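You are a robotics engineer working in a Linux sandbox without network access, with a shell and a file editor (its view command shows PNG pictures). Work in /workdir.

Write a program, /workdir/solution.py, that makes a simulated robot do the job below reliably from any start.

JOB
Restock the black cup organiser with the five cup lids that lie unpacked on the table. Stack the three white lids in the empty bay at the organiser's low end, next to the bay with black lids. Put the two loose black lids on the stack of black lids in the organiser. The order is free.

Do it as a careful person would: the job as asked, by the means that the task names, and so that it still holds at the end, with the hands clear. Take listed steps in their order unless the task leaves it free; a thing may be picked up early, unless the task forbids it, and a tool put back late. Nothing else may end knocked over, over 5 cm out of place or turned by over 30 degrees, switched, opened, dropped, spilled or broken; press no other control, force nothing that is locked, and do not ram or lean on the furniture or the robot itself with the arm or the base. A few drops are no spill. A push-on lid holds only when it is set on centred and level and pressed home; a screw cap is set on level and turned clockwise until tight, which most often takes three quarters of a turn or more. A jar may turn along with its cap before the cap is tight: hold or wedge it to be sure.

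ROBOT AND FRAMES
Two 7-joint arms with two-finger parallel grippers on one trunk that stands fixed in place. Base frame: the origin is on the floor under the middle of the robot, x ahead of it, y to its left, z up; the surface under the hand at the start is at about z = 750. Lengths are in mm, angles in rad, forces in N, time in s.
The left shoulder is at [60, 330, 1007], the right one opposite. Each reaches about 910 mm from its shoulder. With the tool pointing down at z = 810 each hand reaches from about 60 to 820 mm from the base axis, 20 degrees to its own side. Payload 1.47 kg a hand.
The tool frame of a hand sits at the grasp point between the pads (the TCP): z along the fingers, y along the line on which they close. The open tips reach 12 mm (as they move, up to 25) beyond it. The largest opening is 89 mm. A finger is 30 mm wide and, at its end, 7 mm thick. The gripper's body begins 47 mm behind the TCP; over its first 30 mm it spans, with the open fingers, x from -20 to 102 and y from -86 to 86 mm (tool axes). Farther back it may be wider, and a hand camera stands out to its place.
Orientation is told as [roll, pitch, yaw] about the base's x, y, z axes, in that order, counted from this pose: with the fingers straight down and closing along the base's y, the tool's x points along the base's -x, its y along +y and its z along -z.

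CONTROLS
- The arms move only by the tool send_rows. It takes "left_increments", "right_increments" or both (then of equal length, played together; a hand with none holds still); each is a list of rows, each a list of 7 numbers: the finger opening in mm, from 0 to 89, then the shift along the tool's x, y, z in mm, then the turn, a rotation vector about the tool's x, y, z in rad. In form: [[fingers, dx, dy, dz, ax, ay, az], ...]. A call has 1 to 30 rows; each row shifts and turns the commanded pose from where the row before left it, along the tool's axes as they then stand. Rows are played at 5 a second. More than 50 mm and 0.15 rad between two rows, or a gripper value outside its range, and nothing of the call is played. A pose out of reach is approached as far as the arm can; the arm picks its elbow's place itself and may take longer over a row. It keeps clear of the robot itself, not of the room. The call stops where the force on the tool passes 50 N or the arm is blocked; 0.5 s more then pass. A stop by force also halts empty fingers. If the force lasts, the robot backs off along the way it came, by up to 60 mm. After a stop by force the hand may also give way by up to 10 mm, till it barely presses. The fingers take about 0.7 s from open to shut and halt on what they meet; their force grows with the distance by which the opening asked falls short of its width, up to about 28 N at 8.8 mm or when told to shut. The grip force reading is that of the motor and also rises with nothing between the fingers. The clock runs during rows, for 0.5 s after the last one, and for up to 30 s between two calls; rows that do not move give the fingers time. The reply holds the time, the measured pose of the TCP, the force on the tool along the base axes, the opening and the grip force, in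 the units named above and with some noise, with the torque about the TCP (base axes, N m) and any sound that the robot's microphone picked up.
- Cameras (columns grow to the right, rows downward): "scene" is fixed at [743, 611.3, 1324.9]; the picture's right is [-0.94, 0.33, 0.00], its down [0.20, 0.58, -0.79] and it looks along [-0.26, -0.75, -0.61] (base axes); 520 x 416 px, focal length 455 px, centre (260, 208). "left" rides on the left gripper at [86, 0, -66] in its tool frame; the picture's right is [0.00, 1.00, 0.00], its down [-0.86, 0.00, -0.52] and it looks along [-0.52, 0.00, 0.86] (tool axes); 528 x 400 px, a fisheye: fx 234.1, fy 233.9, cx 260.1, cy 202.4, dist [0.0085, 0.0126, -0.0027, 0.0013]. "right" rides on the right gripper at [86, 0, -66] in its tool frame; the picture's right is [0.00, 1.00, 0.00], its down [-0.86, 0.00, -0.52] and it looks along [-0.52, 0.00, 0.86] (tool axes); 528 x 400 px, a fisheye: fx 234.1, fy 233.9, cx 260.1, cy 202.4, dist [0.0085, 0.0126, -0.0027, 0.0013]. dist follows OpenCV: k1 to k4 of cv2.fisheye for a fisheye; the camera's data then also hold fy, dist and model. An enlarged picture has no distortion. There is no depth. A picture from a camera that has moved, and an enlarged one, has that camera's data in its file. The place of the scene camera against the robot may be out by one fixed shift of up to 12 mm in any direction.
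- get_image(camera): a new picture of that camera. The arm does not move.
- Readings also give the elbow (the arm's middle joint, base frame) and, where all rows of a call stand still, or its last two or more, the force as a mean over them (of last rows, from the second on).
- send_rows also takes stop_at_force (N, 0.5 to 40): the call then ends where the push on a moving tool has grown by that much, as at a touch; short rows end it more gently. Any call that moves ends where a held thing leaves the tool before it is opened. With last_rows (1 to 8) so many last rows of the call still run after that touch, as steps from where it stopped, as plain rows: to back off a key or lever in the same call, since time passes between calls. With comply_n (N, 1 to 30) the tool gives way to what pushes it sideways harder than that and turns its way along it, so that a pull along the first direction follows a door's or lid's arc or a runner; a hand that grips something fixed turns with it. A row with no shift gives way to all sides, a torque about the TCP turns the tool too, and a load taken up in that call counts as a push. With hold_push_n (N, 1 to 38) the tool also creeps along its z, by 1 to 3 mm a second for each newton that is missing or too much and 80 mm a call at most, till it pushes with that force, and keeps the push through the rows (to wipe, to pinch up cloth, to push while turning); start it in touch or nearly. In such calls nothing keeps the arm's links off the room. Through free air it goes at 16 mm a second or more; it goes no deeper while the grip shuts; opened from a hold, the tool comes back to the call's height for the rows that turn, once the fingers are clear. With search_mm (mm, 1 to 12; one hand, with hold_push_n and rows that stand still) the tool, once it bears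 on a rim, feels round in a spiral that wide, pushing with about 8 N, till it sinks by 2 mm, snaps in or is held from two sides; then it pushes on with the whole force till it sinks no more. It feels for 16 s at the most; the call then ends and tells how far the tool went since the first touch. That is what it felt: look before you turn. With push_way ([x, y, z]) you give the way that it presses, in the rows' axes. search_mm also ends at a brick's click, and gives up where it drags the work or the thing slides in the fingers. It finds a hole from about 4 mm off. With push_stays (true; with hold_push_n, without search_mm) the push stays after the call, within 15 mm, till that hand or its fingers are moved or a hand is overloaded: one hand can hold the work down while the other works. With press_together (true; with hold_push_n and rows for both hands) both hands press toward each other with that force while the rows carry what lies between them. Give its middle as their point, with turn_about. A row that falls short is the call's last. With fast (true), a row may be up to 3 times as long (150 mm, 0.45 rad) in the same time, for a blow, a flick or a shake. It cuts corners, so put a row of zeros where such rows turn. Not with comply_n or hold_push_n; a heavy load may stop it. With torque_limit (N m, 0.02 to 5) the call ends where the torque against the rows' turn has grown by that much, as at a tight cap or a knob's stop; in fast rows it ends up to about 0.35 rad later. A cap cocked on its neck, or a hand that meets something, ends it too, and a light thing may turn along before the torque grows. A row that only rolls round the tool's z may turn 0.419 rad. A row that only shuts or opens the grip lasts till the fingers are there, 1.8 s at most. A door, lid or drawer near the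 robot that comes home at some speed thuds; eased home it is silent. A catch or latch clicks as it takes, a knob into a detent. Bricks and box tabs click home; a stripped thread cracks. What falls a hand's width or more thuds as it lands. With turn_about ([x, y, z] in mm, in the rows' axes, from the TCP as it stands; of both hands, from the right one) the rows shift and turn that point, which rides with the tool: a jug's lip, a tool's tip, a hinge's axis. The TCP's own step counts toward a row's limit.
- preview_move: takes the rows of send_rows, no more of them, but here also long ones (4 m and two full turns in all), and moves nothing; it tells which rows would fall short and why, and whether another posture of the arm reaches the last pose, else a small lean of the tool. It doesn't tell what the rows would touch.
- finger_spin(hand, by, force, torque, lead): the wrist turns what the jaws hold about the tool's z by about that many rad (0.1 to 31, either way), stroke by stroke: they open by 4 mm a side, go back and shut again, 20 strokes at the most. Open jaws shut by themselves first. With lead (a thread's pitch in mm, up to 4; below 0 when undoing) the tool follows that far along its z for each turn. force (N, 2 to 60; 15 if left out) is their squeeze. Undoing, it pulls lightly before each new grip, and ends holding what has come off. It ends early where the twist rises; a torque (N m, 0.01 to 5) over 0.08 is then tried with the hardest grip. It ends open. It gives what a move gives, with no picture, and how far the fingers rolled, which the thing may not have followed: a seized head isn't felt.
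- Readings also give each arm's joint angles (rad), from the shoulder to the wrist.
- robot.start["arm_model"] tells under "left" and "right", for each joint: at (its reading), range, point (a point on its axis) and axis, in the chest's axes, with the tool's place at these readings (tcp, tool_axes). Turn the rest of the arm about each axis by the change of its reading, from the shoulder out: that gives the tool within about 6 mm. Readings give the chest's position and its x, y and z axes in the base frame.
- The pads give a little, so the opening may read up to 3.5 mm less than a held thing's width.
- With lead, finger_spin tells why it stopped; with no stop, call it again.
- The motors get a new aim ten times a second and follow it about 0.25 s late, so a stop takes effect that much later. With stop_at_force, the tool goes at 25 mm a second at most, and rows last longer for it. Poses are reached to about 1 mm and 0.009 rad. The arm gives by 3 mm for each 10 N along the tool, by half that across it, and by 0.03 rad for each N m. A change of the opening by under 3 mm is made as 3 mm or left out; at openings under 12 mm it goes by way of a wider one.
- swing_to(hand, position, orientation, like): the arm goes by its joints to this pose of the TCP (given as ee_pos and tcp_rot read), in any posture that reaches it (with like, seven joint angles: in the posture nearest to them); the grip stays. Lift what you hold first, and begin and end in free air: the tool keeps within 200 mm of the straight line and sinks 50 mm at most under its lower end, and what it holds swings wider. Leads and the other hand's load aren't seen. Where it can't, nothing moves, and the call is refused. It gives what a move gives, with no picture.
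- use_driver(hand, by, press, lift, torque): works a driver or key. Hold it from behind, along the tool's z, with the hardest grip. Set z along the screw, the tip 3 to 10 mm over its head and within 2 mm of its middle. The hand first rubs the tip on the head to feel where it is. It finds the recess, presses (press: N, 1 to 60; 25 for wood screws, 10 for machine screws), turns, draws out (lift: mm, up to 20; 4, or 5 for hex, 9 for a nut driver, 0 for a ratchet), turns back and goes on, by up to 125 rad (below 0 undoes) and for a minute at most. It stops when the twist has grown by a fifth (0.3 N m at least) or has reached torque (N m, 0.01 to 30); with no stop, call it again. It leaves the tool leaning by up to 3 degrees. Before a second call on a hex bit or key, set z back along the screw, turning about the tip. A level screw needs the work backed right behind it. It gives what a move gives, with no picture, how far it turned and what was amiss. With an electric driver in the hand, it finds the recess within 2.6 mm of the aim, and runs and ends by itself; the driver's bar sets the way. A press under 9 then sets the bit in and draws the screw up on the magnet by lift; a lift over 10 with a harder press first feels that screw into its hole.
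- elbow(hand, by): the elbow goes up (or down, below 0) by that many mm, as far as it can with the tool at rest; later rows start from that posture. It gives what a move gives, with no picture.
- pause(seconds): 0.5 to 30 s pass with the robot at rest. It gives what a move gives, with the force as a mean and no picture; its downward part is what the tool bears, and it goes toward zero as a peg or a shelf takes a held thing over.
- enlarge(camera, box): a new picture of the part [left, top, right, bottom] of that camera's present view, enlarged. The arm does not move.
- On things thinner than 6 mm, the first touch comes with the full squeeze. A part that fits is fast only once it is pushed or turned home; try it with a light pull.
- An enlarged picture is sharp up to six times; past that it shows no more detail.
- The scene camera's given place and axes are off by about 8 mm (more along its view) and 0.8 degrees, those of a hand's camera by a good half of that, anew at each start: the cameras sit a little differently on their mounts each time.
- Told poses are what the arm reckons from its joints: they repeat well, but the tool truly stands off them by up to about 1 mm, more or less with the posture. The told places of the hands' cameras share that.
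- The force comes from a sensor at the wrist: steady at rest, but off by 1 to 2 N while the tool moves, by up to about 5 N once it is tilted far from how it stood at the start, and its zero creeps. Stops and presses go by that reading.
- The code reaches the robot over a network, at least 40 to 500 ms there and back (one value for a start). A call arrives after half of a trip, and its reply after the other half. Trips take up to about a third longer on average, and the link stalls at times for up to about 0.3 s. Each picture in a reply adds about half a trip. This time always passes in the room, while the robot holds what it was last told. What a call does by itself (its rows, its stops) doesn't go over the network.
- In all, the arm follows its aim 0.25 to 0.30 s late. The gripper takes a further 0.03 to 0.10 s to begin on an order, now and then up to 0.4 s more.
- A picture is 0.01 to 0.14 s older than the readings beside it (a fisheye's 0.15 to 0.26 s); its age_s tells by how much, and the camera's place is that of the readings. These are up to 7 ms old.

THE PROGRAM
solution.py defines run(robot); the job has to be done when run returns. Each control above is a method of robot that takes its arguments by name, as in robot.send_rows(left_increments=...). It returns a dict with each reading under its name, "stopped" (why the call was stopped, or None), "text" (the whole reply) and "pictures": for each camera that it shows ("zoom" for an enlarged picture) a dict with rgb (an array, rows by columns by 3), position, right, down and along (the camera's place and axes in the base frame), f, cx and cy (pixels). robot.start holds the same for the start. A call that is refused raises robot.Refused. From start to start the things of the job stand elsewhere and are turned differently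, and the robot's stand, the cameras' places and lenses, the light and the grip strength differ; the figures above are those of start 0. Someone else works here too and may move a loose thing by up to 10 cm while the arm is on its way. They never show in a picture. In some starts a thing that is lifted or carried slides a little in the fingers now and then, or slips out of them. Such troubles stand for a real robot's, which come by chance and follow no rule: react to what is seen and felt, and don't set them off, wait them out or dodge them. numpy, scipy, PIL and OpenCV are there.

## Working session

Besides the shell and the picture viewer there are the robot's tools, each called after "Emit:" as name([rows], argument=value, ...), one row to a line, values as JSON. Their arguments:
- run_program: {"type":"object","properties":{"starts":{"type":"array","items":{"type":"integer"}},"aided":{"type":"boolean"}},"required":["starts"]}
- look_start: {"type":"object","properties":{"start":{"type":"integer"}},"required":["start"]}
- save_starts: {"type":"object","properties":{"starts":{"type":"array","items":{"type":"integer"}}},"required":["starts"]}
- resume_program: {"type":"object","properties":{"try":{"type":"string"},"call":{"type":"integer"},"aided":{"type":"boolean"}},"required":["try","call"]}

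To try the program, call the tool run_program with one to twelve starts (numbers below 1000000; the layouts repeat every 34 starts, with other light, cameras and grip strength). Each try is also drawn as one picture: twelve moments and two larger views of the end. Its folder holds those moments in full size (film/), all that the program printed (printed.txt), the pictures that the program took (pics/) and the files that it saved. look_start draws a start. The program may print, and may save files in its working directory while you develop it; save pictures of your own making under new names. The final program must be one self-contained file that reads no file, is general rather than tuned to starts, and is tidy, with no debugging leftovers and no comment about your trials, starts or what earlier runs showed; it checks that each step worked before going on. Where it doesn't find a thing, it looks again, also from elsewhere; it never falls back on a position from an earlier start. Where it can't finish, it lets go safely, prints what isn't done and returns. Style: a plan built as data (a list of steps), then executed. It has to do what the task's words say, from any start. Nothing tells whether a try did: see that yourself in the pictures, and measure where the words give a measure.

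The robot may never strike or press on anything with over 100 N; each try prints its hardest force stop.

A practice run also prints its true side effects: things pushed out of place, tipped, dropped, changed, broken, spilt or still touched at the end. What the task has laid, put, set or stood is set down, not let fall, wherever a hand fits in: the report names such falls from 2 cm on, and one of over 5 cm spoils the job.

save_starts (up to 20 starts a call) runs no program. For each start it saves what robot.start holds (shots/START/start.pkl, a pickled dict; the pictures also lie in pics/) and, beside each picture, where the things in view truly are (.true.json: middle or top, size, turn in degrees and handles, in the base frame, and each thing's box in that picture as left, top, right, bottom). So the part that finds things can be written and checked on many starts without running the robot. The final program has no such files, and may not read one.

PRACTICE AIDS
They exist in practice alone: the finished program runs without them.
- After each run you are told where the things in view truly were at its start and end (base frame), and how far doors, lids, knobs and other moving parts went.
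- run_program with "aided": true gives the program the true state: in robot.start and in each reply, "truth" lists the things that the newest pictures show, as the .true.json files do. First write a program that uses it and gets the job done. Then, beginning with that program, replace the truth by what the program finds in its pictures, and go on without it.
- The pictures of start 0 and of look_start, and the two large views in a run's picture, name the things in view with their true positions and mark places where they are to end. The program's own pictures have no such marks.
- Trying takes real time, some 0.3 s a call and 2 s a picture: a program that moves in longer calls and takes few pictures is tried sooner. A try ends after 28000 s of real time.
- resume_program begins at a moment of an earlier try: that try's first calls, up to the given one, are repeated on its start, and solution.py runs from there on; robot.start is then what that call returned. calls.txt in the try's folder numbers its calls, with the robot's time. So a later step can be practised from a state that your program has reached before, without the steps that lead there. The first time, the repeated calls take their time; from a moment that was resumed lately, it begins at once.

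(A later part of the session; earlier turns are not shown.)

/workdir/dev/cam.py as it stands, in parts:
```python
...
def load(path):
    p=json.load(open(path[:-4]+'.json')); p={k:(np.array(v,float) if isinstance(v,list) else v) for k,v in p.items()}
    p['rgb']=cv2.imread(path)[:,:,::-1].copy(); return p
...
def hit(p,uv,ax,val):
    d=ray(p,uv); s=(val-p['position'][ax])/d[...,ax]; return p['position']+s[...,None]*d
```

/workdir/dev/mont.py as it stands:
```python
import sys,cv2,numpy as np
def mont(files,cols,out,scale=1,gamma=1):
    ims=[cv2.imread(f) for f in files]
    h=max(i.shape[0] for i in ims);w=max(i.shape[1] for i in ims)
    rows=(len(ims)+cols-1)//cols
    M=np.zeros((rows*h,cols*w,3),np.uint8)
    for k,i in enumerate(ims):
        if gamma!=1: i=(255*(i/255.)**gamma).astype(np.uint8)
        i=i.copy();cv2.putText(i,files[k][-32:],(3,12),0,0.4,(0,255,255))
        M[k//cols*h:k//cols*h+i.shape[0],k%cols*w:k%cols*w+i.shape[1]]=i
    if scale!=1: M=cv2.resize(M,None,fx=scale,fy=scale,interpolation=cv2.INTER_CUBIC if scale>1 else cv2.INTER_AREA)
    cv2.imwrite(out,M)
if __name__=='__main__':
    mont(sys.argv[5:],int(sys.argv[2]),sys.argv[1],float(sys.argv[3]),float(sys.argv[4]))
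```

```bash
cd /workdir; cat > dev/base.py <<'E'
import numpy as np, cv2, pickle
from scipy.spatial.transform import Rotation as Rot
np.set_printoptions(precision=2,suppress=True,linewidth=200)
R0=np.diag([-1.,1,-1])
def rot(roll=0,pitch=0,yaw=0): return Rot.from_euler('xyz',[roll,pitch,yaw]).as_matrix()@R0
class Rb:
    def __init__(s,robot):
        s.r=robot; s.last=robot.start; s.open={h:89. for h in('left','right')}; s.log=[]
        s.cmd={h:s.pose(h) for h in s.open}
    def pose(s,h): return np.array(s.last[h+'_ee_pos']),rot(*s.last[h+'_tcp_rot'])
    def rows(s,h,p,R,op=None,step=45,astep=0.14):
        p0,Ra=s.cmd[h]
        if op is not None: s.open[h]=op
        rv=Rot.from_matrix(Ra.T@R).as_rotvec()
        n=int(max(1,np.ceil(np.linalg.norm(np.array(p)-p0)/step),np.ceil(np.linalg.norm(rv)/astep)))
        out=[];Rc=Ra
        for i in range(n):
            d=Rc.T@((np.array(p)-p0)/n); out.append([float(s.open[h]),*map(float,d),*map(float,rv/n)]); Rc=Rc@Rot.from_rotvec(rv/n).as_matrix()
        return out
    def go(s,h,p,R,op=None,step=45,still=0,**kw):
        rows=s.rows(h,p,R,op,step); rows+=[[float(s.open[h]),0,0,0,0,0,0]]*still
        for i in range(0,len(rows),30):
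            s.last=s.r.send_rows(**{h+'_increments':rows[i:i+30]},**kw)
            if s.last['stopped']: break
        s.cmd[h]=(np.array(p,float),R)
        if s.last['stopped'] or np.linalg.norm(s.pose(h)[0]-p)>3: s.cmd[h]=s.pose(h)
        l=s.last
        print('go',h,np.round(p,1),'->',l[h+'_ee_pos'],l[h+'_tcp_rot'],'F',l[h+'_contact_force'],'T',l[h+'_torque'],'op',l[h+'_opening'],l[h+'_finger_force'],l['stopped'],[x for x in l['text'].split('\n') if not x.startswith(('left','right','chest','clock','truth'))])
        return s.last
    def grip(s,h,op,n=2): return s.go(h,*s.cmd[h],op=op,still=n)
    def pic(s,c,tag=None):
        r=s.r.get_image(camera=c); s.log.append((tag,r)); return r
    def zoom(s,c,box,tag=None):
        r=s.r.enlarge(camera=c,box=box); s.log.append((tag,r)); return r
    def lids(s,c='scene'):
        r=s.pic(c); print('   lids',[(t['centre'],t['tilt']) for t in r['truth'] if t['name']=='cup lid'] if isinstance(r['truth'],list) else r['truth'])
    def save(s): pickle.dump(s.log,open('log.pkl','wb'))
E
cat dev/base.py > solution.py; cat >> solution.py <<'E'
def run(robot):
    b=Rb(robot); h='right'
    b.go(h,[509,-183,830],rot(),still=2)
    b.go(h,[509,-183,790],rot(),still=2)
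    b.go(h,[509,-183,760],rot(),step=3,stop_at_force=3)
    b.pic(h)
    p=b.pose(h)[0]
    b.go(h,[509,-183,p[2]+1.5],rot(),still=2)
    b.zoom('scene',[205,130,295,210])
    for o in (85,82,79,76): b.grip(h,o)
    b.lids(h)
    b.go(h,[509,-183,850],rot(),still=2)
    b.lids(h); b.zoom('scene',[190,70,310,190])
    b.go(h,[509,-183,p[2]+10],rot())
    b.go(h,[509,-183,p[2]-10],rot(),step=3,stop_at_force=3)
    b.grip(h,89)
    b.go(h,[509,-183,830],rot(),still=2); b.lids(h)
    R=rot(0,-0.3,0)
    b.go(h,[509,-183,790],R,still=2)
    b.go(h,[513,-183,760],R,step=3,stop_at_force=3)
    b.pic(h);b.zoom('scene',[205,130,295,210])
    b.go(h,[509,-183,850],rot(),still=2); b.lids(h)
    b.save()
E
```

```text
(no output)
```

Emit:
run_program(starts=[0], aided=true)

```text
start 0: the program ran to its end; ended at 27 s after 25 calls; force stops 0; side effects: none; picture: runs/004_start0/film.png
truly, at the start (base frame, mm): cup lid middle [596.0, 163.0, 758.0], turned 48.0 degrees; front left organiser bay top [746.0, 13.0, 753.0], turned -90.0 degrees; cup lid middle [475.0, -3.0, 758.0], turned -137.0 degrees; cup lid middle [509.0, -183.0, 758.0], turned 70.0 degrees; cup lid middle [542.0, -333.0, 758.0], turned 96.0 degrees; cup lid middle [787.0, 195.0, 758.0], turned -80.0 degrees; cup lid middle [746.0, -113.0, 785.0], turned 30.0 degrees; cup lid middle [746.0, -113.0, 791.0], turned 120.0 degrees; plastic bag middle [530.0, 348.0, 765.0]; wooden tray middle [528.0, 336.0, 758.0], turned -90.0 degrees; paper cup middle [926.0, -113.0, 923.0], turned 112.0 degrees; paper cup middle [926.0, -113.0, 907.0], turned 157.0 degrees; paper cup middle [926.0, -113.0, 892.0], turned -158.0 degrees; cup organiser middle [835.0, -42.0, 818.0], turned -90.0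 degrees; paper cup middle [926.0, -8.0, 907.0], turned 67.0 degrees; paper cup middle [926.0, -8.0, 892.0], turned 112.0 degrees
truly, at the end (base frame, mm): cup lid middle [596.0, 163.0, 758.0], turned 48.0 degrees; front left organiser bay top [746.0, 13.0, 753.0], turned -90.0 degrees; cup lid middle [475.0, -3.0, 758.0], turned -137.0 degrees; cup lid middle [508.0, -183.0, 758.0], turned 72.0 degrees; cup lid middle [542.0, -333.0, 758.0], turned 96.0 degrees; cup lid middle [787.0, 195.0, 758.0], turned -80.0 degrees; cup lid middle [746.0, -113.0, 785.0], turned 30.0 degrees; cup lid middle [746.0, -113.0, 791.0], turned 120.0 degrees; plastic bag middle [530.0, 348.0, 765.0]; wooden tray middle [528.0, 336.0, 758.0], turned -90.0 degrees; cup organiser middle [835.0, -42.0, 818.0], turned -90.0 degrees; paper cup middle [926.0, -113.0, 892.0], turned -158.0 degrees; paper cup middle [926.0, -113.0, 907.0], turned 157.0 degrees; paper cup middle [926.0, -113.0, 923.0], turned 112.0 degrees
 163.0, 758.0], 0), ([475.0, -3.0, 758.0], 0), ([511.0, -183.0, 758.0], 0), ([542.0, -333.0, 758.0], 0), ([787.0, 195.0, 758.0], 0), ([746.0, -113.0, 791.0], 0)]
go right [ 509 -183  850] -> [508.1, -183.6, 845.9] [0.0, 0.0, 0.0] F [0.5, 0.1, -0.3] T [-0.02, 0.07, 0.01] op 82.3 16.6 None []
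   lids [([596.0, 163.0, 758.0], 0), ([475.0, -3.0, 758.0], 0), ([508.0, -184.0, 830.0], 0), ([542.0, -333.0, 758.0], 0), ([787.0, 195.0, 758.0], 0), ([746.0, -113.0, 785.0], 0), ([746.0, -113.0, 791.0], 0)]
go right [ 509.  -183.   778.1] -> [507.2, -182.9, 777.4] [0.002, 0.009, 0.002] F [-0.4, 0.1, -0.5] T [0.0, -0.04, 0.01] op 82.3 16.8 None []
go right [ 509.  -183.   758.1] -> [508.3, -183.3, 774.7] [0.002, 0.007, 0.0] F [0.3, 0.4, 0.6] T [-0.07, 0.01, 0.01] op 82.3 16.6 stopped in row 3 (right hand): the force on the tool changed by as much as was asked; the commanded pose now lies on the row's line, as far along as the tool got ["stopped in row 3 (right hand): the force on the tool changed by as much as was asked; the commanded pose now lies on the row's line, as far along as the tool got"]
go right [ 508.3 -183.3  774.7] -> [508.3, -183.3, 774.7] [0.002, 0.007, 0.0] F [0.2, 0.1, -0.2] T [-0.01, 0.04, 0.0] op 88.8 0.1 None []
go right [ 509 -183  830] -> [509.2, -183.0, 830.1] [0.0, 0.0, 0.0] F [0.4, 0.0, 0.1] T [0.0, 0.06, 0.0] op 88.8 0.0 None []
   lids [([596.0, 163.0, 758.0], 0), ([475.0, -3.0, 758.0], 0), ([508.0, -183.0, 758.0], 0), ([542.0, -333.0, 758.0], 0), ([787.0, 195.0, 758.0], 0), ([746.0, -113.0, 785.0], 0), ([746.0, -113.0, 791.0], 0)]
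go right [ 509 -183  790] -> [509.2, -183.0, 789.7] [0.0, -0.303, -0.003] F [0.3, -0.1, 0.2] T [0.02, 0.06, 0.01] op 88.8 0.1 None []
go right [ 513 -183  760] -> [512.4, -182.9, 772.1] [0.0, -0.302, -0.003] F [0.4, -0.3, 0.7] T [-0.01, 0.04, 0.03] op 88.8 0.2 stopped in row 9 (right hand): the force on the tool changed by as much as was asked; the commanded pose now lies on the row's line, as far along as the tool got ["stopped in row 9 (right hand): the force on the tool changed by as much as was asked; the commanded pose now lies on the row's line, as far along as the tool got"]
go right [ 509 -183  850] -> [508.0, -182.6, 849.9] [0.0, 0.001, 0.003] F [0.2, 0.1, 0.0] T [-0.01, 0.01, 0.0] op 88.8 0.0 None []
   lids [([596.0, 163.0, 758.0], 0), ([475.0, -3.0, 758.0], 0), ([508.0, -183.0, 758.0], 0), ([542.0, -333.0, 758.0], 0), ([787.0, 195.0, 758.0], 0), ([746.0, -113.0, 785.0], 0), ([746.0, -113.0, 791.0], 0)]
```

```bash
cd /workdir; head -14 runs/004_start0/printed.txt | cut -c1-260; ls runs/004_start0/pics/*.png; python3 dev/mont.py dev/m1.png 3 1.0 0.6 $(ls runs/004_start0/pics/*.png | sed -n '4,8p;11p')
```

```text
go right [ 509 -183  830] -> [509.0, -183.4, 829.8] [0.0, 0.0, 0.0] F [0.2, -0.1, 0.1] T [0.01, 0.03, 0.0] op 88.8 0.2 None []
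go right [ 509 -183  790] -> [508.8, -183.0, 789.4] [0.0, 0.0, 0.0] F [0.2, 0.1, -0.2] T [-0.02, 0.03, 0.01] op 88.8 0.0 None []
go right [ 509 -183  760] -> [509.2, -182.6, 768.1] [0.0, 0.0, 0.0] F [0.0, 0.0, 0.8] T [0.03, -0.01, 0.02] op 88.8 0.3 stopped in row 9 (right hand): the force on the tool changed by as much as was asked; the commanded pose now lies on the row's line, as far 
go right [ 509.  -183.   769.6] -> [508.6, -183.7, 769.2] [0.0, 0.0, 0.0] F [0.3, 0.1, 0.0] T [-0.01, 0.04, 0.01] op 88.8 0.1 None []
go right [ 509.  -183.   769.6] -> [508.7, -183.7, 769.5] [0.0, 0.0, 0.0] F [0.1, 0.1, 0.3] T [-0.03, 0.02, 0.02] op 87.1 5.1 None []
go right [ 509.  -183.   769.6] -> [508.7, -183.7, 769.7] [0.0, 0.0, 0.0] F [0.1, -0.1, 0.4] T [0.02, 0.01, 0.01] op 86.3 10.5 None []
go right [ 509.  -183.   769.6] -> [508.6, -183.4, 770.1] [0.0, 0.0, 0.0] F [0.0, -0.2, 0.2] T [0.02, -0.01, 0.01] op 85.7 16.5 None []
go right [ 509.  -183.   769.6] -> [510.2, -182.7, 774.3] [0.0, -0.006, 0.0] F [-0.7, -2.4, 9.6] T [0.35, 0.08, 0.06] op 82.7 17.8 None []
   lids [([596.0, 163.0, 758.0], 0), ([475.0, -3.0, 758.0], 0), ([511.0, -183.0, 758.0], 0), ([542.0, -333.0, 758.0], 0), ([787.0, 195.0, 758.0], 0), ([746.0, -113.0, 791.0], 0)]
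go right [ 509 -183  850] -> [508.1, -183.6, 845.9] [0.0, 0.0, 0.0] F [0.5, 0.1, -0.3] T [-0.02, 0.07, 0.01] op 82.3 16.6 None []
   lids [([596.0, 163.0, 758.0], 0), ([475.0, -3.0, 758.0], 0), ([508.0, -184.0, 830.0], 0), ([542.0, -333.0, 758.0], 0), ([787.0, 195.0, 758.0], 0), ([746.0, -113.0, 785.0], 0), ([746.0, -113.0, 791.0], 0)]
go right [ 509.  -183.   778.1] -> [507.2, -182.9, 777.4] [0.002, 0.009, 0.002] F [-0.4, 0.1, -0.5] T [0.0, -0.04, 0.01] op 82.3 16.8 None []
go right [ 509.  -183.   758.1] -> [508.3, -183.3, 774.7] [0.002, 0.007, 0.0] F [0.3, 0.4, 0.6] T [-0.07, 0.01, 0.01] op 82.3 16.6 stopped in row 3 (right hand): the force on the tool changed by as much as was asked; the commanded pose now lies on the row's li
go right [ 508.3 -183.3  774.7] -> [508.3, -183.3, 774.7] [0.002, 0.007, 0.0] F [0.2, 0.1, -0.2] T [-0.01, 0.04, 0.0] op 88.8 0.1 None []
runs/004_start0/pics/000_left.png
runs/004_start0/pics/000_right.png
runs/004_start0/pics/000_scene.png
runs/004_start0/pics/005_right.png
runs/004_start0/pics/007_zoom.png
runs/004_start0/pics/013_right.png
runs/004_start0/pics/015_right.png
runs/004_start0/pics/016_zoom.png
runs/004_start0/pics/022_right.png
runs/004_start0/pics/026_right.png
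runs/004_start0/pics/027_zoom.png
runs/004_start0/pics/029_right.png
```

View /workdir/dev/m1.png

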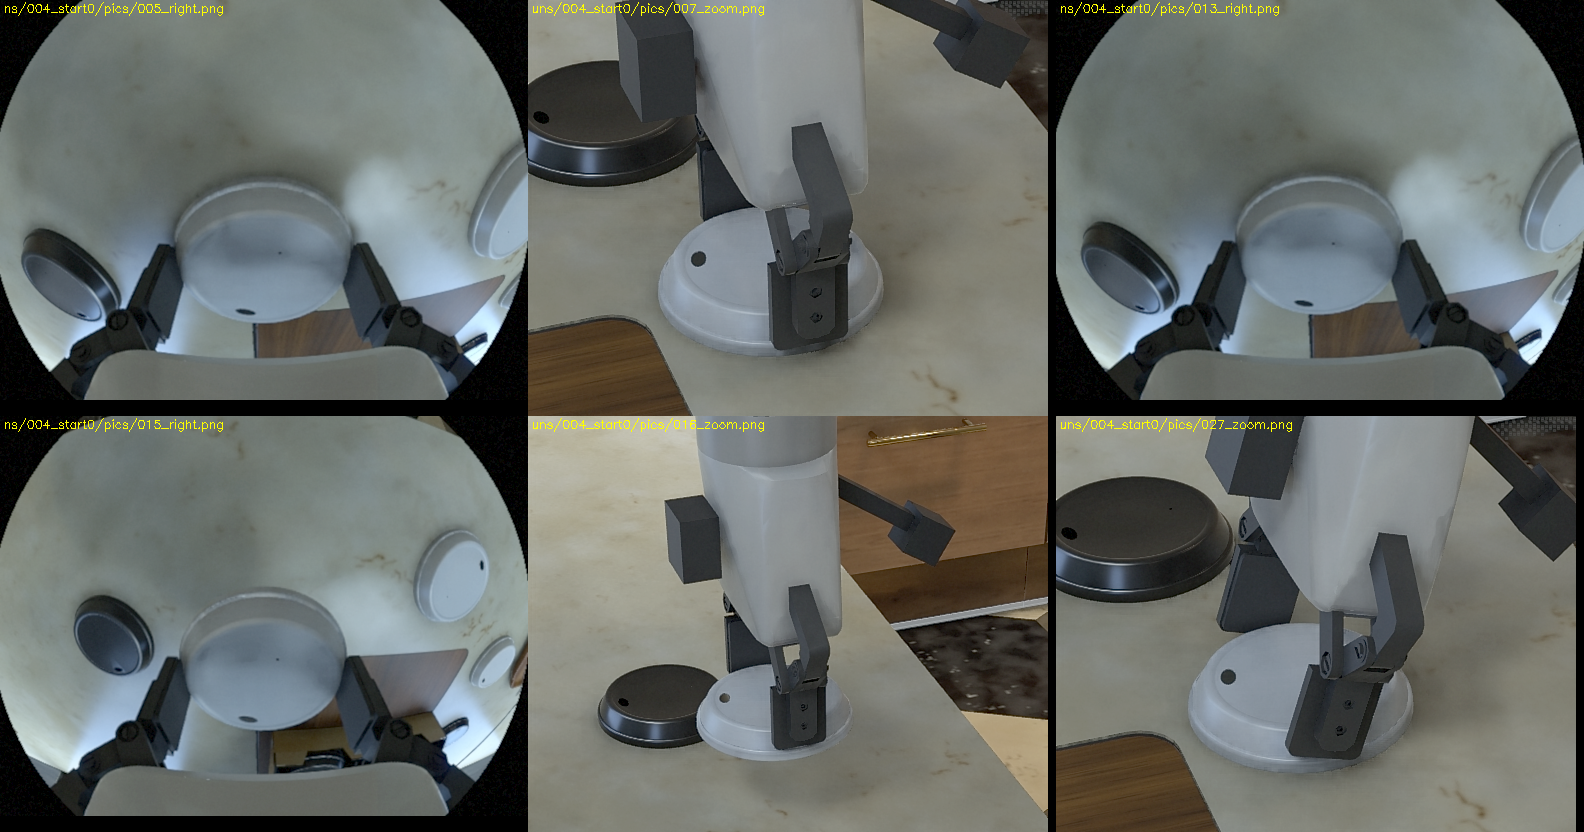

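```bash
cd /workdir; cat dev/base.py > solution.py; cat >> solution.py <<'E'
def run(robot):
    b=Rb(robot); h='right'
    import io,contextlib
    def q(*a,**k):
        with contextlib.redirect_stdout(io.StringIO()): return b.go(*a,**k)
    q('left',[400,350,1000],rot())
    q(h,[600,13,900],rot(),op=85.5)
    def probe(x,y,tilt,yaw,zs,zl,op=85.5):
        R=rot(0,-tilt,yaw); t=R[:,2]*13.4   # x,y,z of tip centre
        q(h,np.array([x,y,zs+20])-t,R,op=op); q(h,np.array([x,y,zs])-t,R,still=2)
        r=q(h,np.array([x,y,zl])-t,R,step=3,stop_at_force=2.5)
        p,Rm=b.pose(h)
        print('probe',x,y,'tilt',tilt,'yaw',yaw,'tip',p+Rm[:,2]*13.4,'F',r[h+'_contact_force'],'T',r[h+'_torque'],r[h+'_opening'],bool(r['stopped']))
        q(h,np.array([x,y,zs+20])-t,R)
    for y in (3,8,13,18,23): probe(646,y,0,0,815,758)
    for y in (5,10,15): probe(646,y,0.3,0,815,758)
    for y in (5,10,15): probe(646,y,0.55,0,815,758)
    for yaw in (-0.3,0.3,-0.6,0.6): probe(646,10,0.0,yaw,815,758)
    for yaw in (-0.3,0.3,-0.6,0.6): probe(646,10,0.3,yaw,815,758)
    q(h,[600,13,900],rot())
    b.pic('scene')
E
```

```text
(no output)
```

Emit:
run_program(starts=[9], aided=true)

```text
start 9: the program ran to its end; ended at 169 s after 80 calls; force stops 0; side effects: none; picture: runs/005_start9/film.png
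truly, at the start (base frame, mm): cup lid middle [486.0, 141.0, 758.0], turned -115.0 degrees; front left organiser bay top [646.0, 13.0, 753.0], turned -90.0 degrees; cup lid middle [399.0, -15.0, 758.0], turned -8.0 degrees; cup lid middle [328.0, -198.0, 758.0], turned 147.0 degrees; cup lid middle [591.0, -260.0, 758.0], turned 156.0 degrees; cup lid middle [651.0, 156.0, 758.0], turned 167.0 degrees; cup lid middle [646.0, -113.0, 785.0], turned 30.0 degrees; cup lid middle [646.0, -113.0, 791.0], turned 120.0 degrees; plastic bag middle [430.0, 348.0, 765.0]; wooden tray middle [428.0, 336.0, 758.0], turned -90.0 degrees; paper cup middle [826.0, -113.0, 923.0], turned 112.0 degrees; paper cup middle [826.0, -8.0, 907.0], turned 67.0 degrees; paper cup middle [826.0, -113.0, 907.0], turned 157.0 degrees
truly, at the end (base frame, mm): cup lid middle [486.0, 141.0, 758.0], turned -115.0 degrees; front left organiser bay top [646.0, 14.0, 753.0], turned -90.0 degrees; cup lid middle [399.0, -15.0, 758.0], turned -8.0 degrees; cup lid middle [328.0, -198.0, 758.0], turned 147.0 degrees; cup lid middle [591.0, -260.0, 758.0], turned 156.0 degrees; cup lid middle [651.0, 156.0, 758.0], turned 167.0 degrees; cup lid middle [646.0, -112.0, 773.0], turned -150.0 degrees; cup lid middle [646.0, -112.0, 779.0], turned -60.0 degrees; cup lid middle [646.0, -112.0, 785.0], turned 30.0 degrees; cup lid middle [646.0, -112.0, 791.0], turned 120.0 degrees; cup organiser middle [735.0, -42.0, 818.0], turned -90.0 degrees; paper cup middle [826.0, -8.0, 907.0], turned 67.0 degrees; plastic bag middle [430.0, 348.0, 765.0]; wooden tray middle [428.0, 336.0, 758.0], turned -90.0 degrees; paper cup middle [826.0, -112.0, 907.0], turned 157.0 degrees; paper cup middle [826.0, -112.0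, 923.0], turned 112.0 degrees
probe 646 3 tilt 0 yaw 0 tip [646.4    3.57 768.7 ] F [-0.3, 0.3, 0.0] T [0.0, -0.01, 0.0] 86.0 True
probe 646 8 tilt 0 yaw 0 tip [646.13   7.33 772.4 ] F [-0.4, -0.9, 0.1] T [0.07, -0.02, 0.03] 86.0 True
probe 646 13 tilt 0 yaw 0 tip [646.33  13.03 779.4 ] F [-0.3, -0.2, 0.1] T [0.02, -0.03, 0.01] 86.0 True
probe 646 18 tilt 0 yaw 0 tip [646.15  17.8  784.2 ] F [-0.4, -0.3, 0.5] T [0.05, -0.02, 0.03] 86.0 True
probe 646 23 tilt 0 yaw 0 tip [645.35  23.2  792.2 ] F [-0.1, -0.1, -0.2] T [0.02, 0.01, 0.01] 86.0 True
probe 646 5 tilt 0.3 yaw 0 tip [646.31   5.03 761.81] F [-0.3, 0.2, 0.1] T [0.0, -0.02, 0.0] 86.0 True
probe 646 10 tilt 0.3 yaw 0 tip [645.99   9.29 766.91] F [-0.2, 0.0, -0.1] T [-0.02, -0.03, 0.0] 86.0 True
probe 646 15 tilt 0.3 yaw 0 tip [646.21  15.82 775.78] F [-0.2, -0.2, 0.2] T [0.03, -0.01, 0.02] 86.0 True
probe 646 5 tilt 0.55 yaw 0 tip [645.38   4.57 766.46] F [-0.2, -0.3, 0.2] T [0.03, -0.01, 0.04] 86.0 True
probe 646 10 tilt 0.55 yaw 0 tip [645.94  10.61 769.  ] F [-0.5, -1.1, 0.4] T [0.07, 0.01, 0.12] 86.0 True
probe 646 15 tilt 0.55 yaw 0 tip [646.28  15.19 774.36] F [-0.3, -0.5, 0.2] T [0.05, 0.0, 0.05] 86.0 True
probe 646 10 tilt 0.0 yaw -0.3 tip [645.54   9.96 777.8 ] F [-0.3, -0.3, 0.4] T [0.04, -0.02, 0.01] 86.0 True
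probe 646 10 tilt 0.0 yaw 0.3 tip [646.53  10.01 764.4 ] F [-0.7, -0.2, 0.9] T [-0.02, -0.02, 0.02] 86.0 True
probe 646 10 tilt 0.0 yaw -0.6 tip [646.04   8.86 769.4 ] F [-0.9, -1.5, -0.5] T [0.06, -0.06, 0.0] 85.6 True
probe 646 10 tilt 0.0 yaw 0.6 tip [645.87  10.74 759.  ] F [0.1, 0.3, 0.6] T [-0.04, -0.01, 0.04] 86.0 False
probe 646 10 tilt 0.3 yaw -0.3 tip [646.    10.81 780.61] F [-0.3, -0.6, 0.4] T [0.05, -0.01, 0.03] 86.0 True
probe 646 10 tilt 0.3 yaw 0.3 tip [645.75  10.62 766.31] F [-0.7, 0.2, 0.5] T [-0.01, -0.03, -0.02] 86.0 True
probe 646 10 tilt 0.3 yaw -0.6 tip [645.94   9.23 785.88] F [-0.3, -0.5, 0.5] T [0.04, -0.03, 0.0] 86.0 True
probe 646 10 tilt 0.3 yaw 0.6 tip [646.08  10.97 771.29] F [-0.5, 0.2, 0.5] T [-0.01, -0.01, 0.0] 86.0 True
```

```bash
cd /workdir; cat dev/base.py > solution.py; cat >> solution.py <<'E'
def run(robot):
    b=Rb(robot); h='right'
    import io,contextlib
    def q(*a,**k):
        with contextlib.redirect_stdout(io.StringIO()): return b.go(*a,**k)
    q('left',[400,350,1000],rot())
    q(h,[520,-42,880],rot(),op=85.5)
    def tip(): 
        p,Rm=b.pose(h); return p+Rm[:,2]*13.4
    for yaw in (-1.5708,-0.785,):
        R=rot(0,0,yaw); t=R[:,2]*13.4; yy=-42 if yaw<-1 else -72
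        q(h,np.array([505,yy,830])-t,R)
        for z in (796,790,783,776,770,765,760,755):
            q(h,np.array([510,yy,z])-t,R,still=1)
            r=q(h,np.array([570,yy,z])-t,R,step=3,stop_at_force=2)
            print('side',yaw,tip(),r[h+'_contact_force'],r[h+'_opening'],bool(r['stopped']))
            q(h,np.array([510,yy,z])-t,R)
    R=rot(0,0,-0.785)
    q(h,[520,-42,900],R); q(h,[520,-42,900],R,op=0,still=4)
    def top(x,y,zs,yaw=0):
        R=rot(0,0,yaw)
        q(h,[x,y,zs+55],R); q(h,[x,y,zs+30],R,still=1)
        r=q(h,[x,y,zs-40],R,step=3,stop_at_force=2); print('top',yaw,b.pose(h)[0],r[h+'_contact_force'],r[h+'_opening'],bool(r['stopped']))
        q(h,[x,y,zs+55],R)
    top(520,-42,760,-1.57)
    q(h,[520,-42,880],rot(0,0,-1.57))
    for x in (592,615,635,655,675,695,720): top(x,-57,800+(x-590)*.33,-1.57)
    q(h,[695,13,900],rot())
    top(700,13,835); top(700,-113,835)
    q(h,[695,-167,920],rot(0,0,-1.57))
    for x in (695,675,655,635,615): top(x,-167,805+(x-590)*.47,-1.57)
    top(592,-105,800,0)
    q(h,[520,-42,900],rot(0,0,0))
    b.pic('scene')
E
```

```text
(no output)
```

Emit:
run_program(starts=[9], aided=true)

```text
start 9: the program ran to its end; ended at 220 s after 123 calls; force stops 0; side effects: none; picture: runs/006_start9/film.png
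truly, at the start (base frame, mm): cup lid middle [486.0, 141.0, 758.0], turned -115.0 degrees; front left organiser bay top [646.0, 13.0, 753.0], turned -90.0 degrees; cup lid middle [399.0, -15.0, 758.0], turned -8.0 degrees; cup lid middle [328.0, -198.0, 758.0], turned 147.0 degrees; cup lid middle [591.0, -260.0, 758.0], turned 156.0 degrees; cup lid middle [651.0, 156.0, 758.0], turned 167.0 degrees; cup lid middle [646.0, -113.0, 785.0], turned 30.0 degrees; cup lid middle [646.0, -113.0, 791.0], turned 120.0 degrees; plastic bag middle [430.0, 348.0, 765.0]; wooden tray middle [428.0, 336.0, 758.0], turned -90.0 degrees; paper cup middle [826.0, -113.0, 923.0], turned 112.0 degrees; paper cup middle [826.0, -8.0, 907.0], turned 67.0 degrees; paper cup middle [826.0, -113.0, 907.0], turned 157.0 degrees
truly, at the end (base frame, mm): cup lid middle [486.0, 141.0, 758.0], turned -115.0 degrees; front left organiser bay top [659.0, 16.0, 753.0], turned -91.0 degrees; cup lid middle [399.0, -15.0, 758.0], turned -8.0 degrees; cup lid middle [328.0, -198.0, 758.0], turned 147.0 degrees; cup lid middle [591.0, -260.0, 758.0], turned 156.0 degrees; cup lid middle [651.0, 156.0, 758.0], turned 167.0 degrees; cup lid middle [658.0, -110.0, 785.0], turned 29.0 degrees; cup lid middle [658.0, -110.0, 791.0], turned 119.0 degrees; plastic bag middle [430.0, 348.0, 765.0]; wooden tray middle [428.0, 336.0, 758.0], turned -90.0 degrees; cup organiser middle [748.0, -41.0, 818.0], turned -91.0 degrees; paper cup middle [839.0, -8.0, 907.0], turned 67.0 degrees; paper cup middle [838.0, -112.0, 923.0], turned 112.0 degrees
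side -1.5708 [539.03 -42.2  795.5 ] [-1.1, 0.3, 0.6] 86.0 True
side -1.5708 [532.73 -41.6  790.  ] [-0.2, 0.2, -0.2] 86.0 True
side -1.5708 [532.63 -42.03 783.  ] [-0.7, 0.2, -0.2] 86.0 True
side -1.5708 [533.23 -41.77 776.  ] [-0.2, -0.1, -0.2] 86.0 True
side -1.5708 [533.93 -43.57 770.3 ] [-0.1, -0.2, 0.0] 86.0 True
side -1.5708 [535.63 -40.81 765.2 ] [-0.1, -0.1, 0.0] 86.0 True
side -1.5708 [533.67 -42.35 759.4 ] [-0.1, 0.0, 0.0] 86.0 True
side -1.5708 [530.93 -41.65 755.4 ] [0.0, 0.0, -0.2] 86.0 True
side -0.785 [549.71 -72.7  795.  ] [-0.9, -0.1, 0.1] 86.0 True
side -0.785 [549.46 -71.52 790.9 ] [-0.2, -0.1, 0.0] 86.0 True
side -0.785 [549.75 -71.61 782.5 ] [-0.7, -0.2, 0.1] 86.0 True
side -0.785 [550.08 -72.45 775.7 ] [-0.2, 0.0, -0.1] 86.0 True
side -0.785 [551.15 -71.61 771.6 ] [-0.3, -0.1, -0.1] 86.0 True
side -0.785 [551.75 -71.61 764.5 ] [-0.1, -0.2, 0.0] 86.0 True
side -0.785 [547.14 -72.12 759.9 ] [-0.2, -0.2, 0.1] 86.0 True
side -0.785 [548.14 -73.26 754.5 ] [-0.2, 0.0, 0.0] 86.0 True
top -1.57 [521.1 -41.9 774.5] [0.0, 0.0, 0.3] 0.0 True
top -1.57 [591.5 -55.4 819.3] [-0.1, -0.3, 0.7] 0.0 True
top -1.57 [614.7 -57.9 819.7] [-0.3, -0.4, 1.0] 0.0 True
top -1.57 [635.  -57.4 827. ] [-0.5, -0.3, 0.8] 0.0 True
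top -1.57 [655.  -56.6 834.3] [-0.4, -0.2, 1.0] 0.0 True
top -1.57 [674.9 -56.2 841.3] [-0.4, -0.2, 0.6] 0.0 True
top -1.57 [695.1 -57.9 848.4] [-0.4, -0.3, 1.2] 0.0 True
top -1.57 [719.5 -56.9 857. ] [-0.2, -0.3, 0.7] 0.0 True
top 0 [701.5  -4.7 852.3] [-0.4, -0.5, 0.8] 0.0 True
top 0 [ 699.1 -113.1  852.2] [0.1, -0.4, 0.9] 0.0 True
top -1.57 [ 695.4 -167.2  871.6] [-0.7, -0.4, 0.9] 0.0 True
top -1.57 [ 675.3 -166.6  862.5] [-0.4, -0.3, 1.1] 0.0 True
top -1.57 [ 655.  -167.1  853.4] [-0.4, -0.4, 1.0] 0.0 True
top -1.57 [ 634.8 -167.2  844.2] [-0.6, -0.4, 1.2] 0.0 True
top -1.57 [ 615.  -167.1  835.3] [-0.6, -0.5, 0.9] 0.0 True
top 0 [ 591.9 -105.1  809.1] [-0.2, -0.3, 0.9] 0.0 True
```

```bash
cd /workdir; cat > dev/model.py <<'E'
import numpy as np
from scipy.spatial.transform import Rotation as Rot
R0=np.diag([-1.,1,-1])
def rot(roll=0,pitch=0,yaw=0): return Rot.from_euler('xyz',[roll,pitch,yaw]).as_matrix()@R0
def hand(wl=12,half=43):
    P=[]
    def sl(h,o,w):
        for x in np.linspace(-w,w,7):
            for s in(-1,1): P.append([x,s*(half+o),-h]); P.append([x,s*half,-h])
    for h in np.arange(0,38.1,1): sl(h,7,15)
    for h in np.arange(5,39.1,1): sl(h,14,9)
    for h in np.arange(39,90,1): sl(h,np.interp(h,[39,47.6,52.4,59.4,63,80],[15,20,25,30,35,43]),wl)
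    return np.array(P)
# organiser frame: x from front outer face, y=0 at white bay centre
def clear(X):
    x,y,z=X.T
    def wall(dlat,top,slope):
        dv=(z-top)/np.hypot(1,slope)
        return np.where((dlat>0)&(dv>0),np.hypot(dlat,dv),np.maximum(dlat,dv))
    xs=np.clip(x,0,184)
    def band(v,a,b): return np.maximum(a-v,v-b)
    o=802.2+.452*xs
    ins=band(x,0,290); iny=band(y,-182,72)
    D=[wall(np.maximum(band(y,68,72),ins),o,.452),wall(np.maximum(band(y,-182,-178),ins),o,.452),
       wall(np.maximum(band(y,-74,-68),ins),788.7+.355*xs,.355),wall(np.maximum(band(x,108,112),iny),828+0*x,0),
       wall(np.maximum(band(x,0,4),iny),801+0*x,0)]
    return np.min(D,0)
if __name__=='__main__':
    data=[(3.57,0,0,768.7),(7.33,0,0,772.4),(13.03,0,0,779.4),(17.8,0,0,784.2),(23.2,0,0,792.2),(5.03,.3,0,761.8),(9.29,.3,0,766.9),(15.8,.3,0,775.8),(4.57,.55,0,766.5),(10.6,.55,0,769),(15.2,.55,0,774.4),(9.96,0,-.3,777.8),(10,0,.3,764.4),(8.86,0,-.6,769.4),(10.7,0,.6,0),(10.8,.3,-.3,780.6),(10.6,.3,.3,766.3),(9.2,.3,-.6,785.9),(11,.3,.6,771.3)]
    for y,t,yaw,z in data:
        out=[]
        for wl in (8,12,16):
            H=hand(wl)@rot(0,-t,yaw).T
            zz=815
            while zz>750 and clear(H+[56,y-13,zz]).min()>0: zz-=.5
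            out.append(zz)
        print(y,t,yaw,z,out)
    H0=hand(12)
    print('white: clearance by yaw, y offset')
    for lean in (0,.08,.15):
      L=Rot.from_rotvec(lean*np.array([-np.sin(.43),-np.cos(.43),0])).as_matrix()
      for yaw in np.arange(.3,1.01,.1):
        print(lean,round(yaw,2),[round(clear(H0@(L@rot(0,0,yaw)).T+[56,dy,762+47*lean]).min(),1) for dy in (-16,-12,-8,-4,0,4,8,12)])
    print('black')
    for lean in (0,.08,.15):
      L=Rot.from_rotvec(lean*np.array([np.sin(.43),-np.cos(.43),0])).as_matrix()
      for yaw in np.arange(-.6,-1.11,-.08):
        print(lean,round(yaw,2),[round(clear(H0@(L@rot(0,0,yaw)).T+[56,-126,798+47*lean]).min(),1)])
E
python3 dev/model.py | sed 's/np.float64//g'
```

```text
3.57 0 0 768.7 [771.0, 772.5, 774.0]
7.33 0 0 772.4 [771.0, 772.5, 774.5]
13.03 0 0 779.4 [778.0, 779.5, 781.5]
17.8 0 0 784.2 [783.0, 784.5, 786.5]
23.2 0 0 792.2 [792.0, 793.5, 795.5]
5.03 0.3 0 761.8 [763.0, 763.5, 763.5]
9.29 0.3 0 766.9 [765.0, 765.5, 766.5]
15.8 0.3 0 775.8 [774.0, 774.5, 775.0]
4.57 0.55 0 766.5 [766.5, 767.5, 768.5]
10.6 0.55 0 769 [767.5, 768.0, 768.5]
15.2 0.55 0 774.4 [773.0, 773.5, 774.0]
9.96 0 -0.3 777.8 [778.0, 779.0, 779.5]
10 0 0.3 764.4 [763.0, 766.0, 770.0]
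8.86 0 -0.6 769.4 [773.5, 777.0, 779.0]
10.7 0 0.6 0 [760.0, 767.0, 774.0]
10.8 0.3 -0.3 780.6 [780.0, 780.5, 781.0]
10.6 0.3 0.3 766.3 [765.0, 767.0, 769.0]
9.2 0.3 -0.6 785.9 [785.0, 786.5, 789.0]
11 0.3 0.6 771.3 [769.5, 772.0, 775.0]
white: clearance by yaw, y offset
0 0.3 [(-2.8), (-3.0), (-3.0), (-1.0), (-1.8), (-1.9), (-1.8), (-2.0)]
0 0.4 [(-3.0), (-3.0), (-2.9), (-1.2), (-1.7), (-2.0), (-1.9), (-1.9)]
0 0.5 [(-3.0), (-2.8), (-2.9), (-1.4), (0.9), (-1.8), (-1.8), (-1.8)]
0 0.6 [(-2.9), (-2.9), (-2.7), (-1.9), (-1.9), (-1.9), (-1.9), (-2.0)]
0 0.7 [(-3.0), (-2.9), (-2.3), (-1.8), (-1.8), (-1.8), (-1.8), (-1.8)]
0 0.8 [(-3.0), (-2.8), (-2.0), (-2.0), (-2.0), (-2.0), (-2.0), (-2.0)]
0 0.9 [(-2.8), (-2.0), (-2.0), (-2.0), (-2.0), (-2.0), (-2.0), (-2.0)]
0 1.0 [(-1.9), (-1.9), (-1.9), (-1.9), (-1.9), (-1.9), (-1.9), (-1.9)]
0.08 0.3 [(-3.0), (-1.6), (0.9), (-1.5), (-1.8), (-1.8), (-2.0), (-2.0)]
0.08 0.4 [(-3.0), (-1.8), (1.0), (0.5), (-1.9), (-2.0), (-1.9), (-1.9)]
0.08 0.5 [(-2.8), (-1.2), (1.6), (3.3), (0.1), (-1.8), (-2.0), (-1.9)]
0.08 0.6 [(-2.9), (-0.4), (2.5), (5.3), (3.4), (0.3), (-1.6), (-1.9)]
0.08 0.7 [(-1.6), (0.7), (1.2), (1.2), (1.2), (1.2), (0.6), (-1.8)]
0.08 0.8 [(-1.8), (-1.8), (-1.8), (-1.8), (-1.8), (-1.8), (-1.8), (-1.8)]
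0.08 0.9 [(-1.9), (-1.9), (-1.9), (-1.9), (-1.9), (-1.9), (-1.9), (-1.9)]
0.08 1.0 [(-2.0), (-2.0), (-2.0), (-2.0), (-2.0), (-2.0), (-2.0), (-2.0)]
0.15 0.3 [(-3.0), (-0.7), (0.8), (-1.5), (-2.0), (-1.8), (-2.0), (-2.0)]
0.15 0.4 [(-3.0), (0.5), (3.0), (-0.1), (-2.0), (-1.9), (-2.0), (-2.0)]
0.15 0.5 [(-1.8), (2.1), (5.7), (2.6), (-0.1), (-1.9), (-1.8), (-1.9)]
0.15 0.6 [(-0.0), (3.4), (3.4), (3.4), (2.6), (-0.2), (-1.9), (-2.0)]
0.15 0.7 [(-0.2), (-0.2), (-0.2), (-0.2), (-0.2), (-0.2), (-0.2), (-1.8)]
0.15 0.8 [(-1.3), (-1.3), (-1.3), (-1.3), (-1.3), (-1.3), (-1.3), (-1.3)]
0.15 0.9 [(-2.0), (-2.0), (-2.0), (-2.0), (-2.0), (-2.0), (-2.0), (-2.0)]
0.15 1.0 [(-2.0), (-2.0), (-2.0), (-2.0), (-2.0), (-2.0), (-2.0), (-2.0)]
black
0 -0.6 [(-0.1)]
0 -0.68 [(2.0)]
0 -0.76 [(4.5)]
0 -0.84 [(3.5)]
0 -0.92 [(1.2)]
0 -1.0 [(-0.8)]
0 -1.08 [(-1.5)]
0.08 -0.6 [(-0.6)]
0.08 -0.68 [(1.5)]
0.08 -0.76 [(4.1)]
0.08 -0.84 [(3.6)]
0.08 -0.92 [(1.5)]
0.08 -1.0 [(-0.3)]
0.08 -1.08 [(-2.0)]
0.15 -0.6 [(-0.9)]
0.15 -0.68 [(1.2)]
0.15 -0.76 [(3.8)]
0.15 -0.84 [(3.5)]
0.15 -0.92 [(1.2)]
0.15 -1.0 [(0.4)]
0.15 -1.08 [(-1.2)]
```

```bash
cd /workdir; python3 - <<'E'
import sys; sys.path.insert(0,'dev')
from cam import *
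np.set_printoptions(precision=1,suppress=True)
p=load('runs/004_start0/pics/016_zoom.png'); tcp=np.array([508.1,-183.6,845.9])
f=lambda u,v:[u-528,v-416]
tip=hit(p,f(800,748),1,-183.6+49)
print('near finger tip mid',tip-tcp); off=tip-tcp-[0,49,-14.5]; off[1]=0
for n,uv,dy in [('box far bottom near',(684,583),20),('box near bottom',(721,577),20),('box far top',(681,516),20),('cam bottom',(937,564),13),('cam outer',(955,532),13),('cam inner',(903,538),13),('stalk root',(838,490),0),('body l',(706,470),0),('body r',(837,470),0),('body low l',(758,640),30),('knuckle',(826,660),75)]:
    print(n,hit(p,f(*uv),1,-183.6+dy)-tcp-off)
E
cat > dev/motion.py <<'E'
import numpy as np, cv2, pickle
from scipy.spatial.transform import Rotation as Rot
np.set_printoptions(precision=2,suppress=True,linewidth=200)
DOWN=np.diag([-1.,1,-1])
TIP=14.0
def turn(v): return Rot.from_rotvec(v).as_matrix()
class Hand:
    def __init__(s,robot,side):
        s.robot=robot; s.side=side; s.state=robot.start; s.opening=89.
        m=robot.start['arm_model'][side]; P=np.array(m['point'])
        s.shoulder=np.array(robot.start['chest position'])+P[0]
        s.yaw=s.state[side+'_tcp_rot'][2]; s.pitch=0.; s.lean=0.
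    def pose(s): return np.array(s.state[s.side+'_ee_pos']),Rot.from_euler('xyz',s.state[s.side+'_tcp_rot']).as_matrix()@DOWN
    def tip(s):
        p,R=s.pose(); return p+TIP*R[:,2]
    def stretch(s,tip,R):
        d=s.shoulder-(tip-(246.8+TIP)*R[:,2]); a=d@R[:,2]
        return np.hypot(np.linalg.norm(d-a*R[:,2])-76,a)
    def posture(s,tip,yaw,pitch=0.,lean=0.):
        R=Rot.from_euler('xyz',[0,-pitch,yaw]).as_matrix()@DOWN
        out=(tip-s.shoulder)[:2]; out/=np.linalg.norm(out); ax=np.array([out[1],-out[0],0])
        while lean<0.8 and s.stretch(tip,turn(lean*ax)@R)>642: lean+=0.002
        return turn(lean*ax)@R,lean
    def move(s,*way,yaw=None,pitch=None,lean=0.,step=40.,opening=None,still=2,**kw):
        yaw=s.yaw if yaw is None else yaw; pitch=s.pitch if pitch is None else pitch
        if opening is not None: s.opening=opening
        pts=np.array([s.tip(),*way],float); L=np.r_[0,np.cumsum(np.linalg.norm(np.diff(pts,axis=0),axis=1))]+np.arange(len(pts))*1e-6
        n=int(np.ceil(max(L[-1]/step,np.linalg.norm([yaw-s.yaw,pitch-s.pitch,lean-s.lean])/0.11,1)))
        while True:
            p,R=s.pose(); rows=[]
            for t in np.arange(1,n+1)/n:
                tip=np.array([np.interp(t*L[-1],L,c) for c in pts.T])
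                Rn,_=s.posture(tip,s.yaw+t*(yaw-s.yaw),s.pitch+t*(pitch-s.pitch),s.lean+t*(lean-s.lean)); pn=tip-TIP*Rn[:,2]
                rows.append([s.opening,*(R.T@(pn-p)),*Rot.from_matrix(R.T@Rn).as_rotvec()]); p,R=pn,Rn
            a=np.array(rows)
            if np.linalg.norm(a[:,1:4],axis=1).max()<49 and np.linalg.norm(a[:,4:],axis=1).max()<.148 or n>200: break
            n+=2
        rows=a.tolist()+[[s.opening,0,0,0,0,0,0]]*still
        for i in range(0,len(rows),30):
            s.state=s.robot.send_rows(**{s.side+'_increments':rows[i:i+30]},**kw)
            if s.state['stopped']: break
        s.yaw,s.pitch,s.lean=yaw,pitch,lean
        s.say('move',pts[-1]); return not s.state['stopped']
    def say(s,what,goal=None):
        l=s.state;h=s.side
        print('%.0f'%l['clock'],h[0],what,goal,'tip',s.tip(),l[h+'_tcp_rot'],'F',l[h+'_contact_force'],'op',l[h+'_opening'],l[h+'_finger_force'],'J7',l[h+'_joint angles'][6],(l['stopped'] or '')[:90],[x for x in l['text'].split('\n') if not x.startswith(('left','right','chest','clock','truth','stopped'))] or '')
    def settle(s,goal,**kw):
        for _ in range(3):
            if np.linalg.norm((s.tip()-goal))<0.7: return
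            s.move(goal,lean=s.lean)
    def fingers(s,op):
        s.opening=op; s.state=s.robot.send_rows(**{s.side+'_increments':[[op,0,0,0,0,0,0]]*3}); s.say('fingers')
LOG=[]
def snap(robot,h,tag):
    r=robot.get_image(camera=h.side)
    LOG.append(dict(tag=tag,side=h.side,pic=r['pictures'][h.side],truth=r.get('truth'),state={k:v for k,v in h.state.items() if k.startswith(h.side)}))
    return r.get('truth')
E
cat dev/motion.py > solution.py; cat >> solution.py <<'E'
def run(robot):
    try: run2(robot)
    finally: pickle.dump(LOG,open('log.pkl','wb'))
def run2(robot):
    L,R=Hand(robot,'left'),Hand(robot,'right')
    T=robot.start['truth']
    bay=np.array([t['top'] for t in T if t['name']=='front left organiser bay'][0])
    lids=[np.array(t['centre'][:2]) for t in T if t['name']=='cup lid' and t['centre'][2]<765]
    print(lids,bay)
    whites,blacks=lids[:3],lids[3:]
    def tl(tr,xy): 
        c=[t for t in tr if t['name']=='cup lid']; return min(c,key=lambda t:np.hypot(*(np.array(t['centre'][:2])-xy))-0.01*t['centre'][2])
    def park(h):
        g=1 if h is L else -1
        h.move([*h.tip()[:2],max(h.tip()[2],930)],[340,500*g,990],yaw=1.0*g,pitch=0,still=0)
    def calibrate(h):
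        g=1 if h is L else -1
        for x,y,z,yaw in [(480,230,1000,.3),(620,200,990,.2),(480,20,960,0),(460,30,880,1.2),(400,0,900,2.5),(500,-40,860,0.3)]:
            h.move([x,y*g,z],yaw=yaw*g); snap(robot,h,'cal')
    def pick(h,xy,yaw,pitch=0):
        h.move([*h.tip()[:2],max(h.tip()[2],880)],[*xy,880],yaw=yaw,pitch=pitch,opening=89,still=0)
        h.move([*xy,830])
        xy=np.array(tl(snap(robot,h,'hover'),xy)['centre'][:2])
        h.move([*xy,775]); h.settle([*xy,775])
        print(tl(snap(robot,h,'low'),xy))
        h.move([*xy,761],step=3,stop_at_force=3)
        h.fingers(81)
        h.move([*xy,805],step=20)
        print(tl(snap(robot,h,'held'),xy))
    def place(h,xy,foot,yaw,lean):
        front=np.array([bay[0]-146,xy[1]])
        p=h.tip()
        h.move([min(p[0],front[0]),p[1],805],[*front,805],yaw=yaw,step=30)
        print(tl(snap(robot,h,'stage'),front))
        h.move([*front,850],[*xy,850],step=25,lean=lean)
        t=tl(snap(robot,h,'above'),xy); print(t)
        xy=xy-(np.array(t['centre'][:2])-h.tip()[:2])
        h.settle([*xy,850])
        h.move([*xy,foot+10+20],lean=lean,step=10,stop_at_force=3,still=0)
        h.move([*xy,foot+10-3],lean=lean,step=2,stop_at_force=2.5,still=0)
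        print(tl(snap(robot,h,'down'),xy))
        h.fingers(89)
        h.move([*xy,850],step=15,lean=lean)
        print(tl(snap(robot,h,'after'),xy))
        h.move([xy[0]-10,xy[1],900],yaw=0.1 if h is L else -0.1)
        tr=snap(robot,h,'check'); print('STACKS',[(t['centre'],t['tilt']) for t in tr if t['name']=='cup lid' and abs(t['centre'][0]-bay[0])<30])
    park(R); calibrate(L)
    for i,xy in enumerate(whites):
        pick(L,xy,0.57); place(L,bay[:2]+[0,-5],753+6*i,0.57,0.07 if i==0 else 0)
    xy=max(blacks,key=lambda p:p[1])
    far=np.linalg.norm(xy-L.shoulder[:2])
    if xy[1]-bay[1]-72<105: pick(L,xy,5.1)
    else: pick(L,xy,0.1,0.15 if far>715 else 0)
    spot=np.array([bay[0]-180,bay[1]-70])
    p=L.tip(); L.move([spot[0],p[1],805],[*spot,805],step=30)
    L.move([*spot,772]); L.move([*spot,755],step=2,stop_at_force=2.5,still=0); L.fingers(89); L.move([*spot,850],step=15); snap(robot,L,'relay')
    park(L); calibrate(R)
    for i,xy in enumerate([spot,min(blacks,key=lambda p:p[1])]):
        pick(R,xy,-0.8); place(R,bay[:2]+[0,-126],789+6*i,-0.8,0)
    park(R)
E
```

```text
near finger tip mid [-10.   49.  -15.8]
box far bottom near [56.8 20.  87. ]
box near bottom [35.5 20.  87.2]
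box far top [ 56.3  20.  126.2]
cam bottom [-97.5  13.   70.8]
cam outer [-107.9   13.    89.4]
cam inner [-75.4  13.   90.5]
stalk root [-40.2  -0.  119.3]
body l [ 36.   -0.  141.4]
body r [-39.6  -0.  131.2]
body low l [18.2 30.  50. ]
knuckle [-7.  75.  56.2]
```

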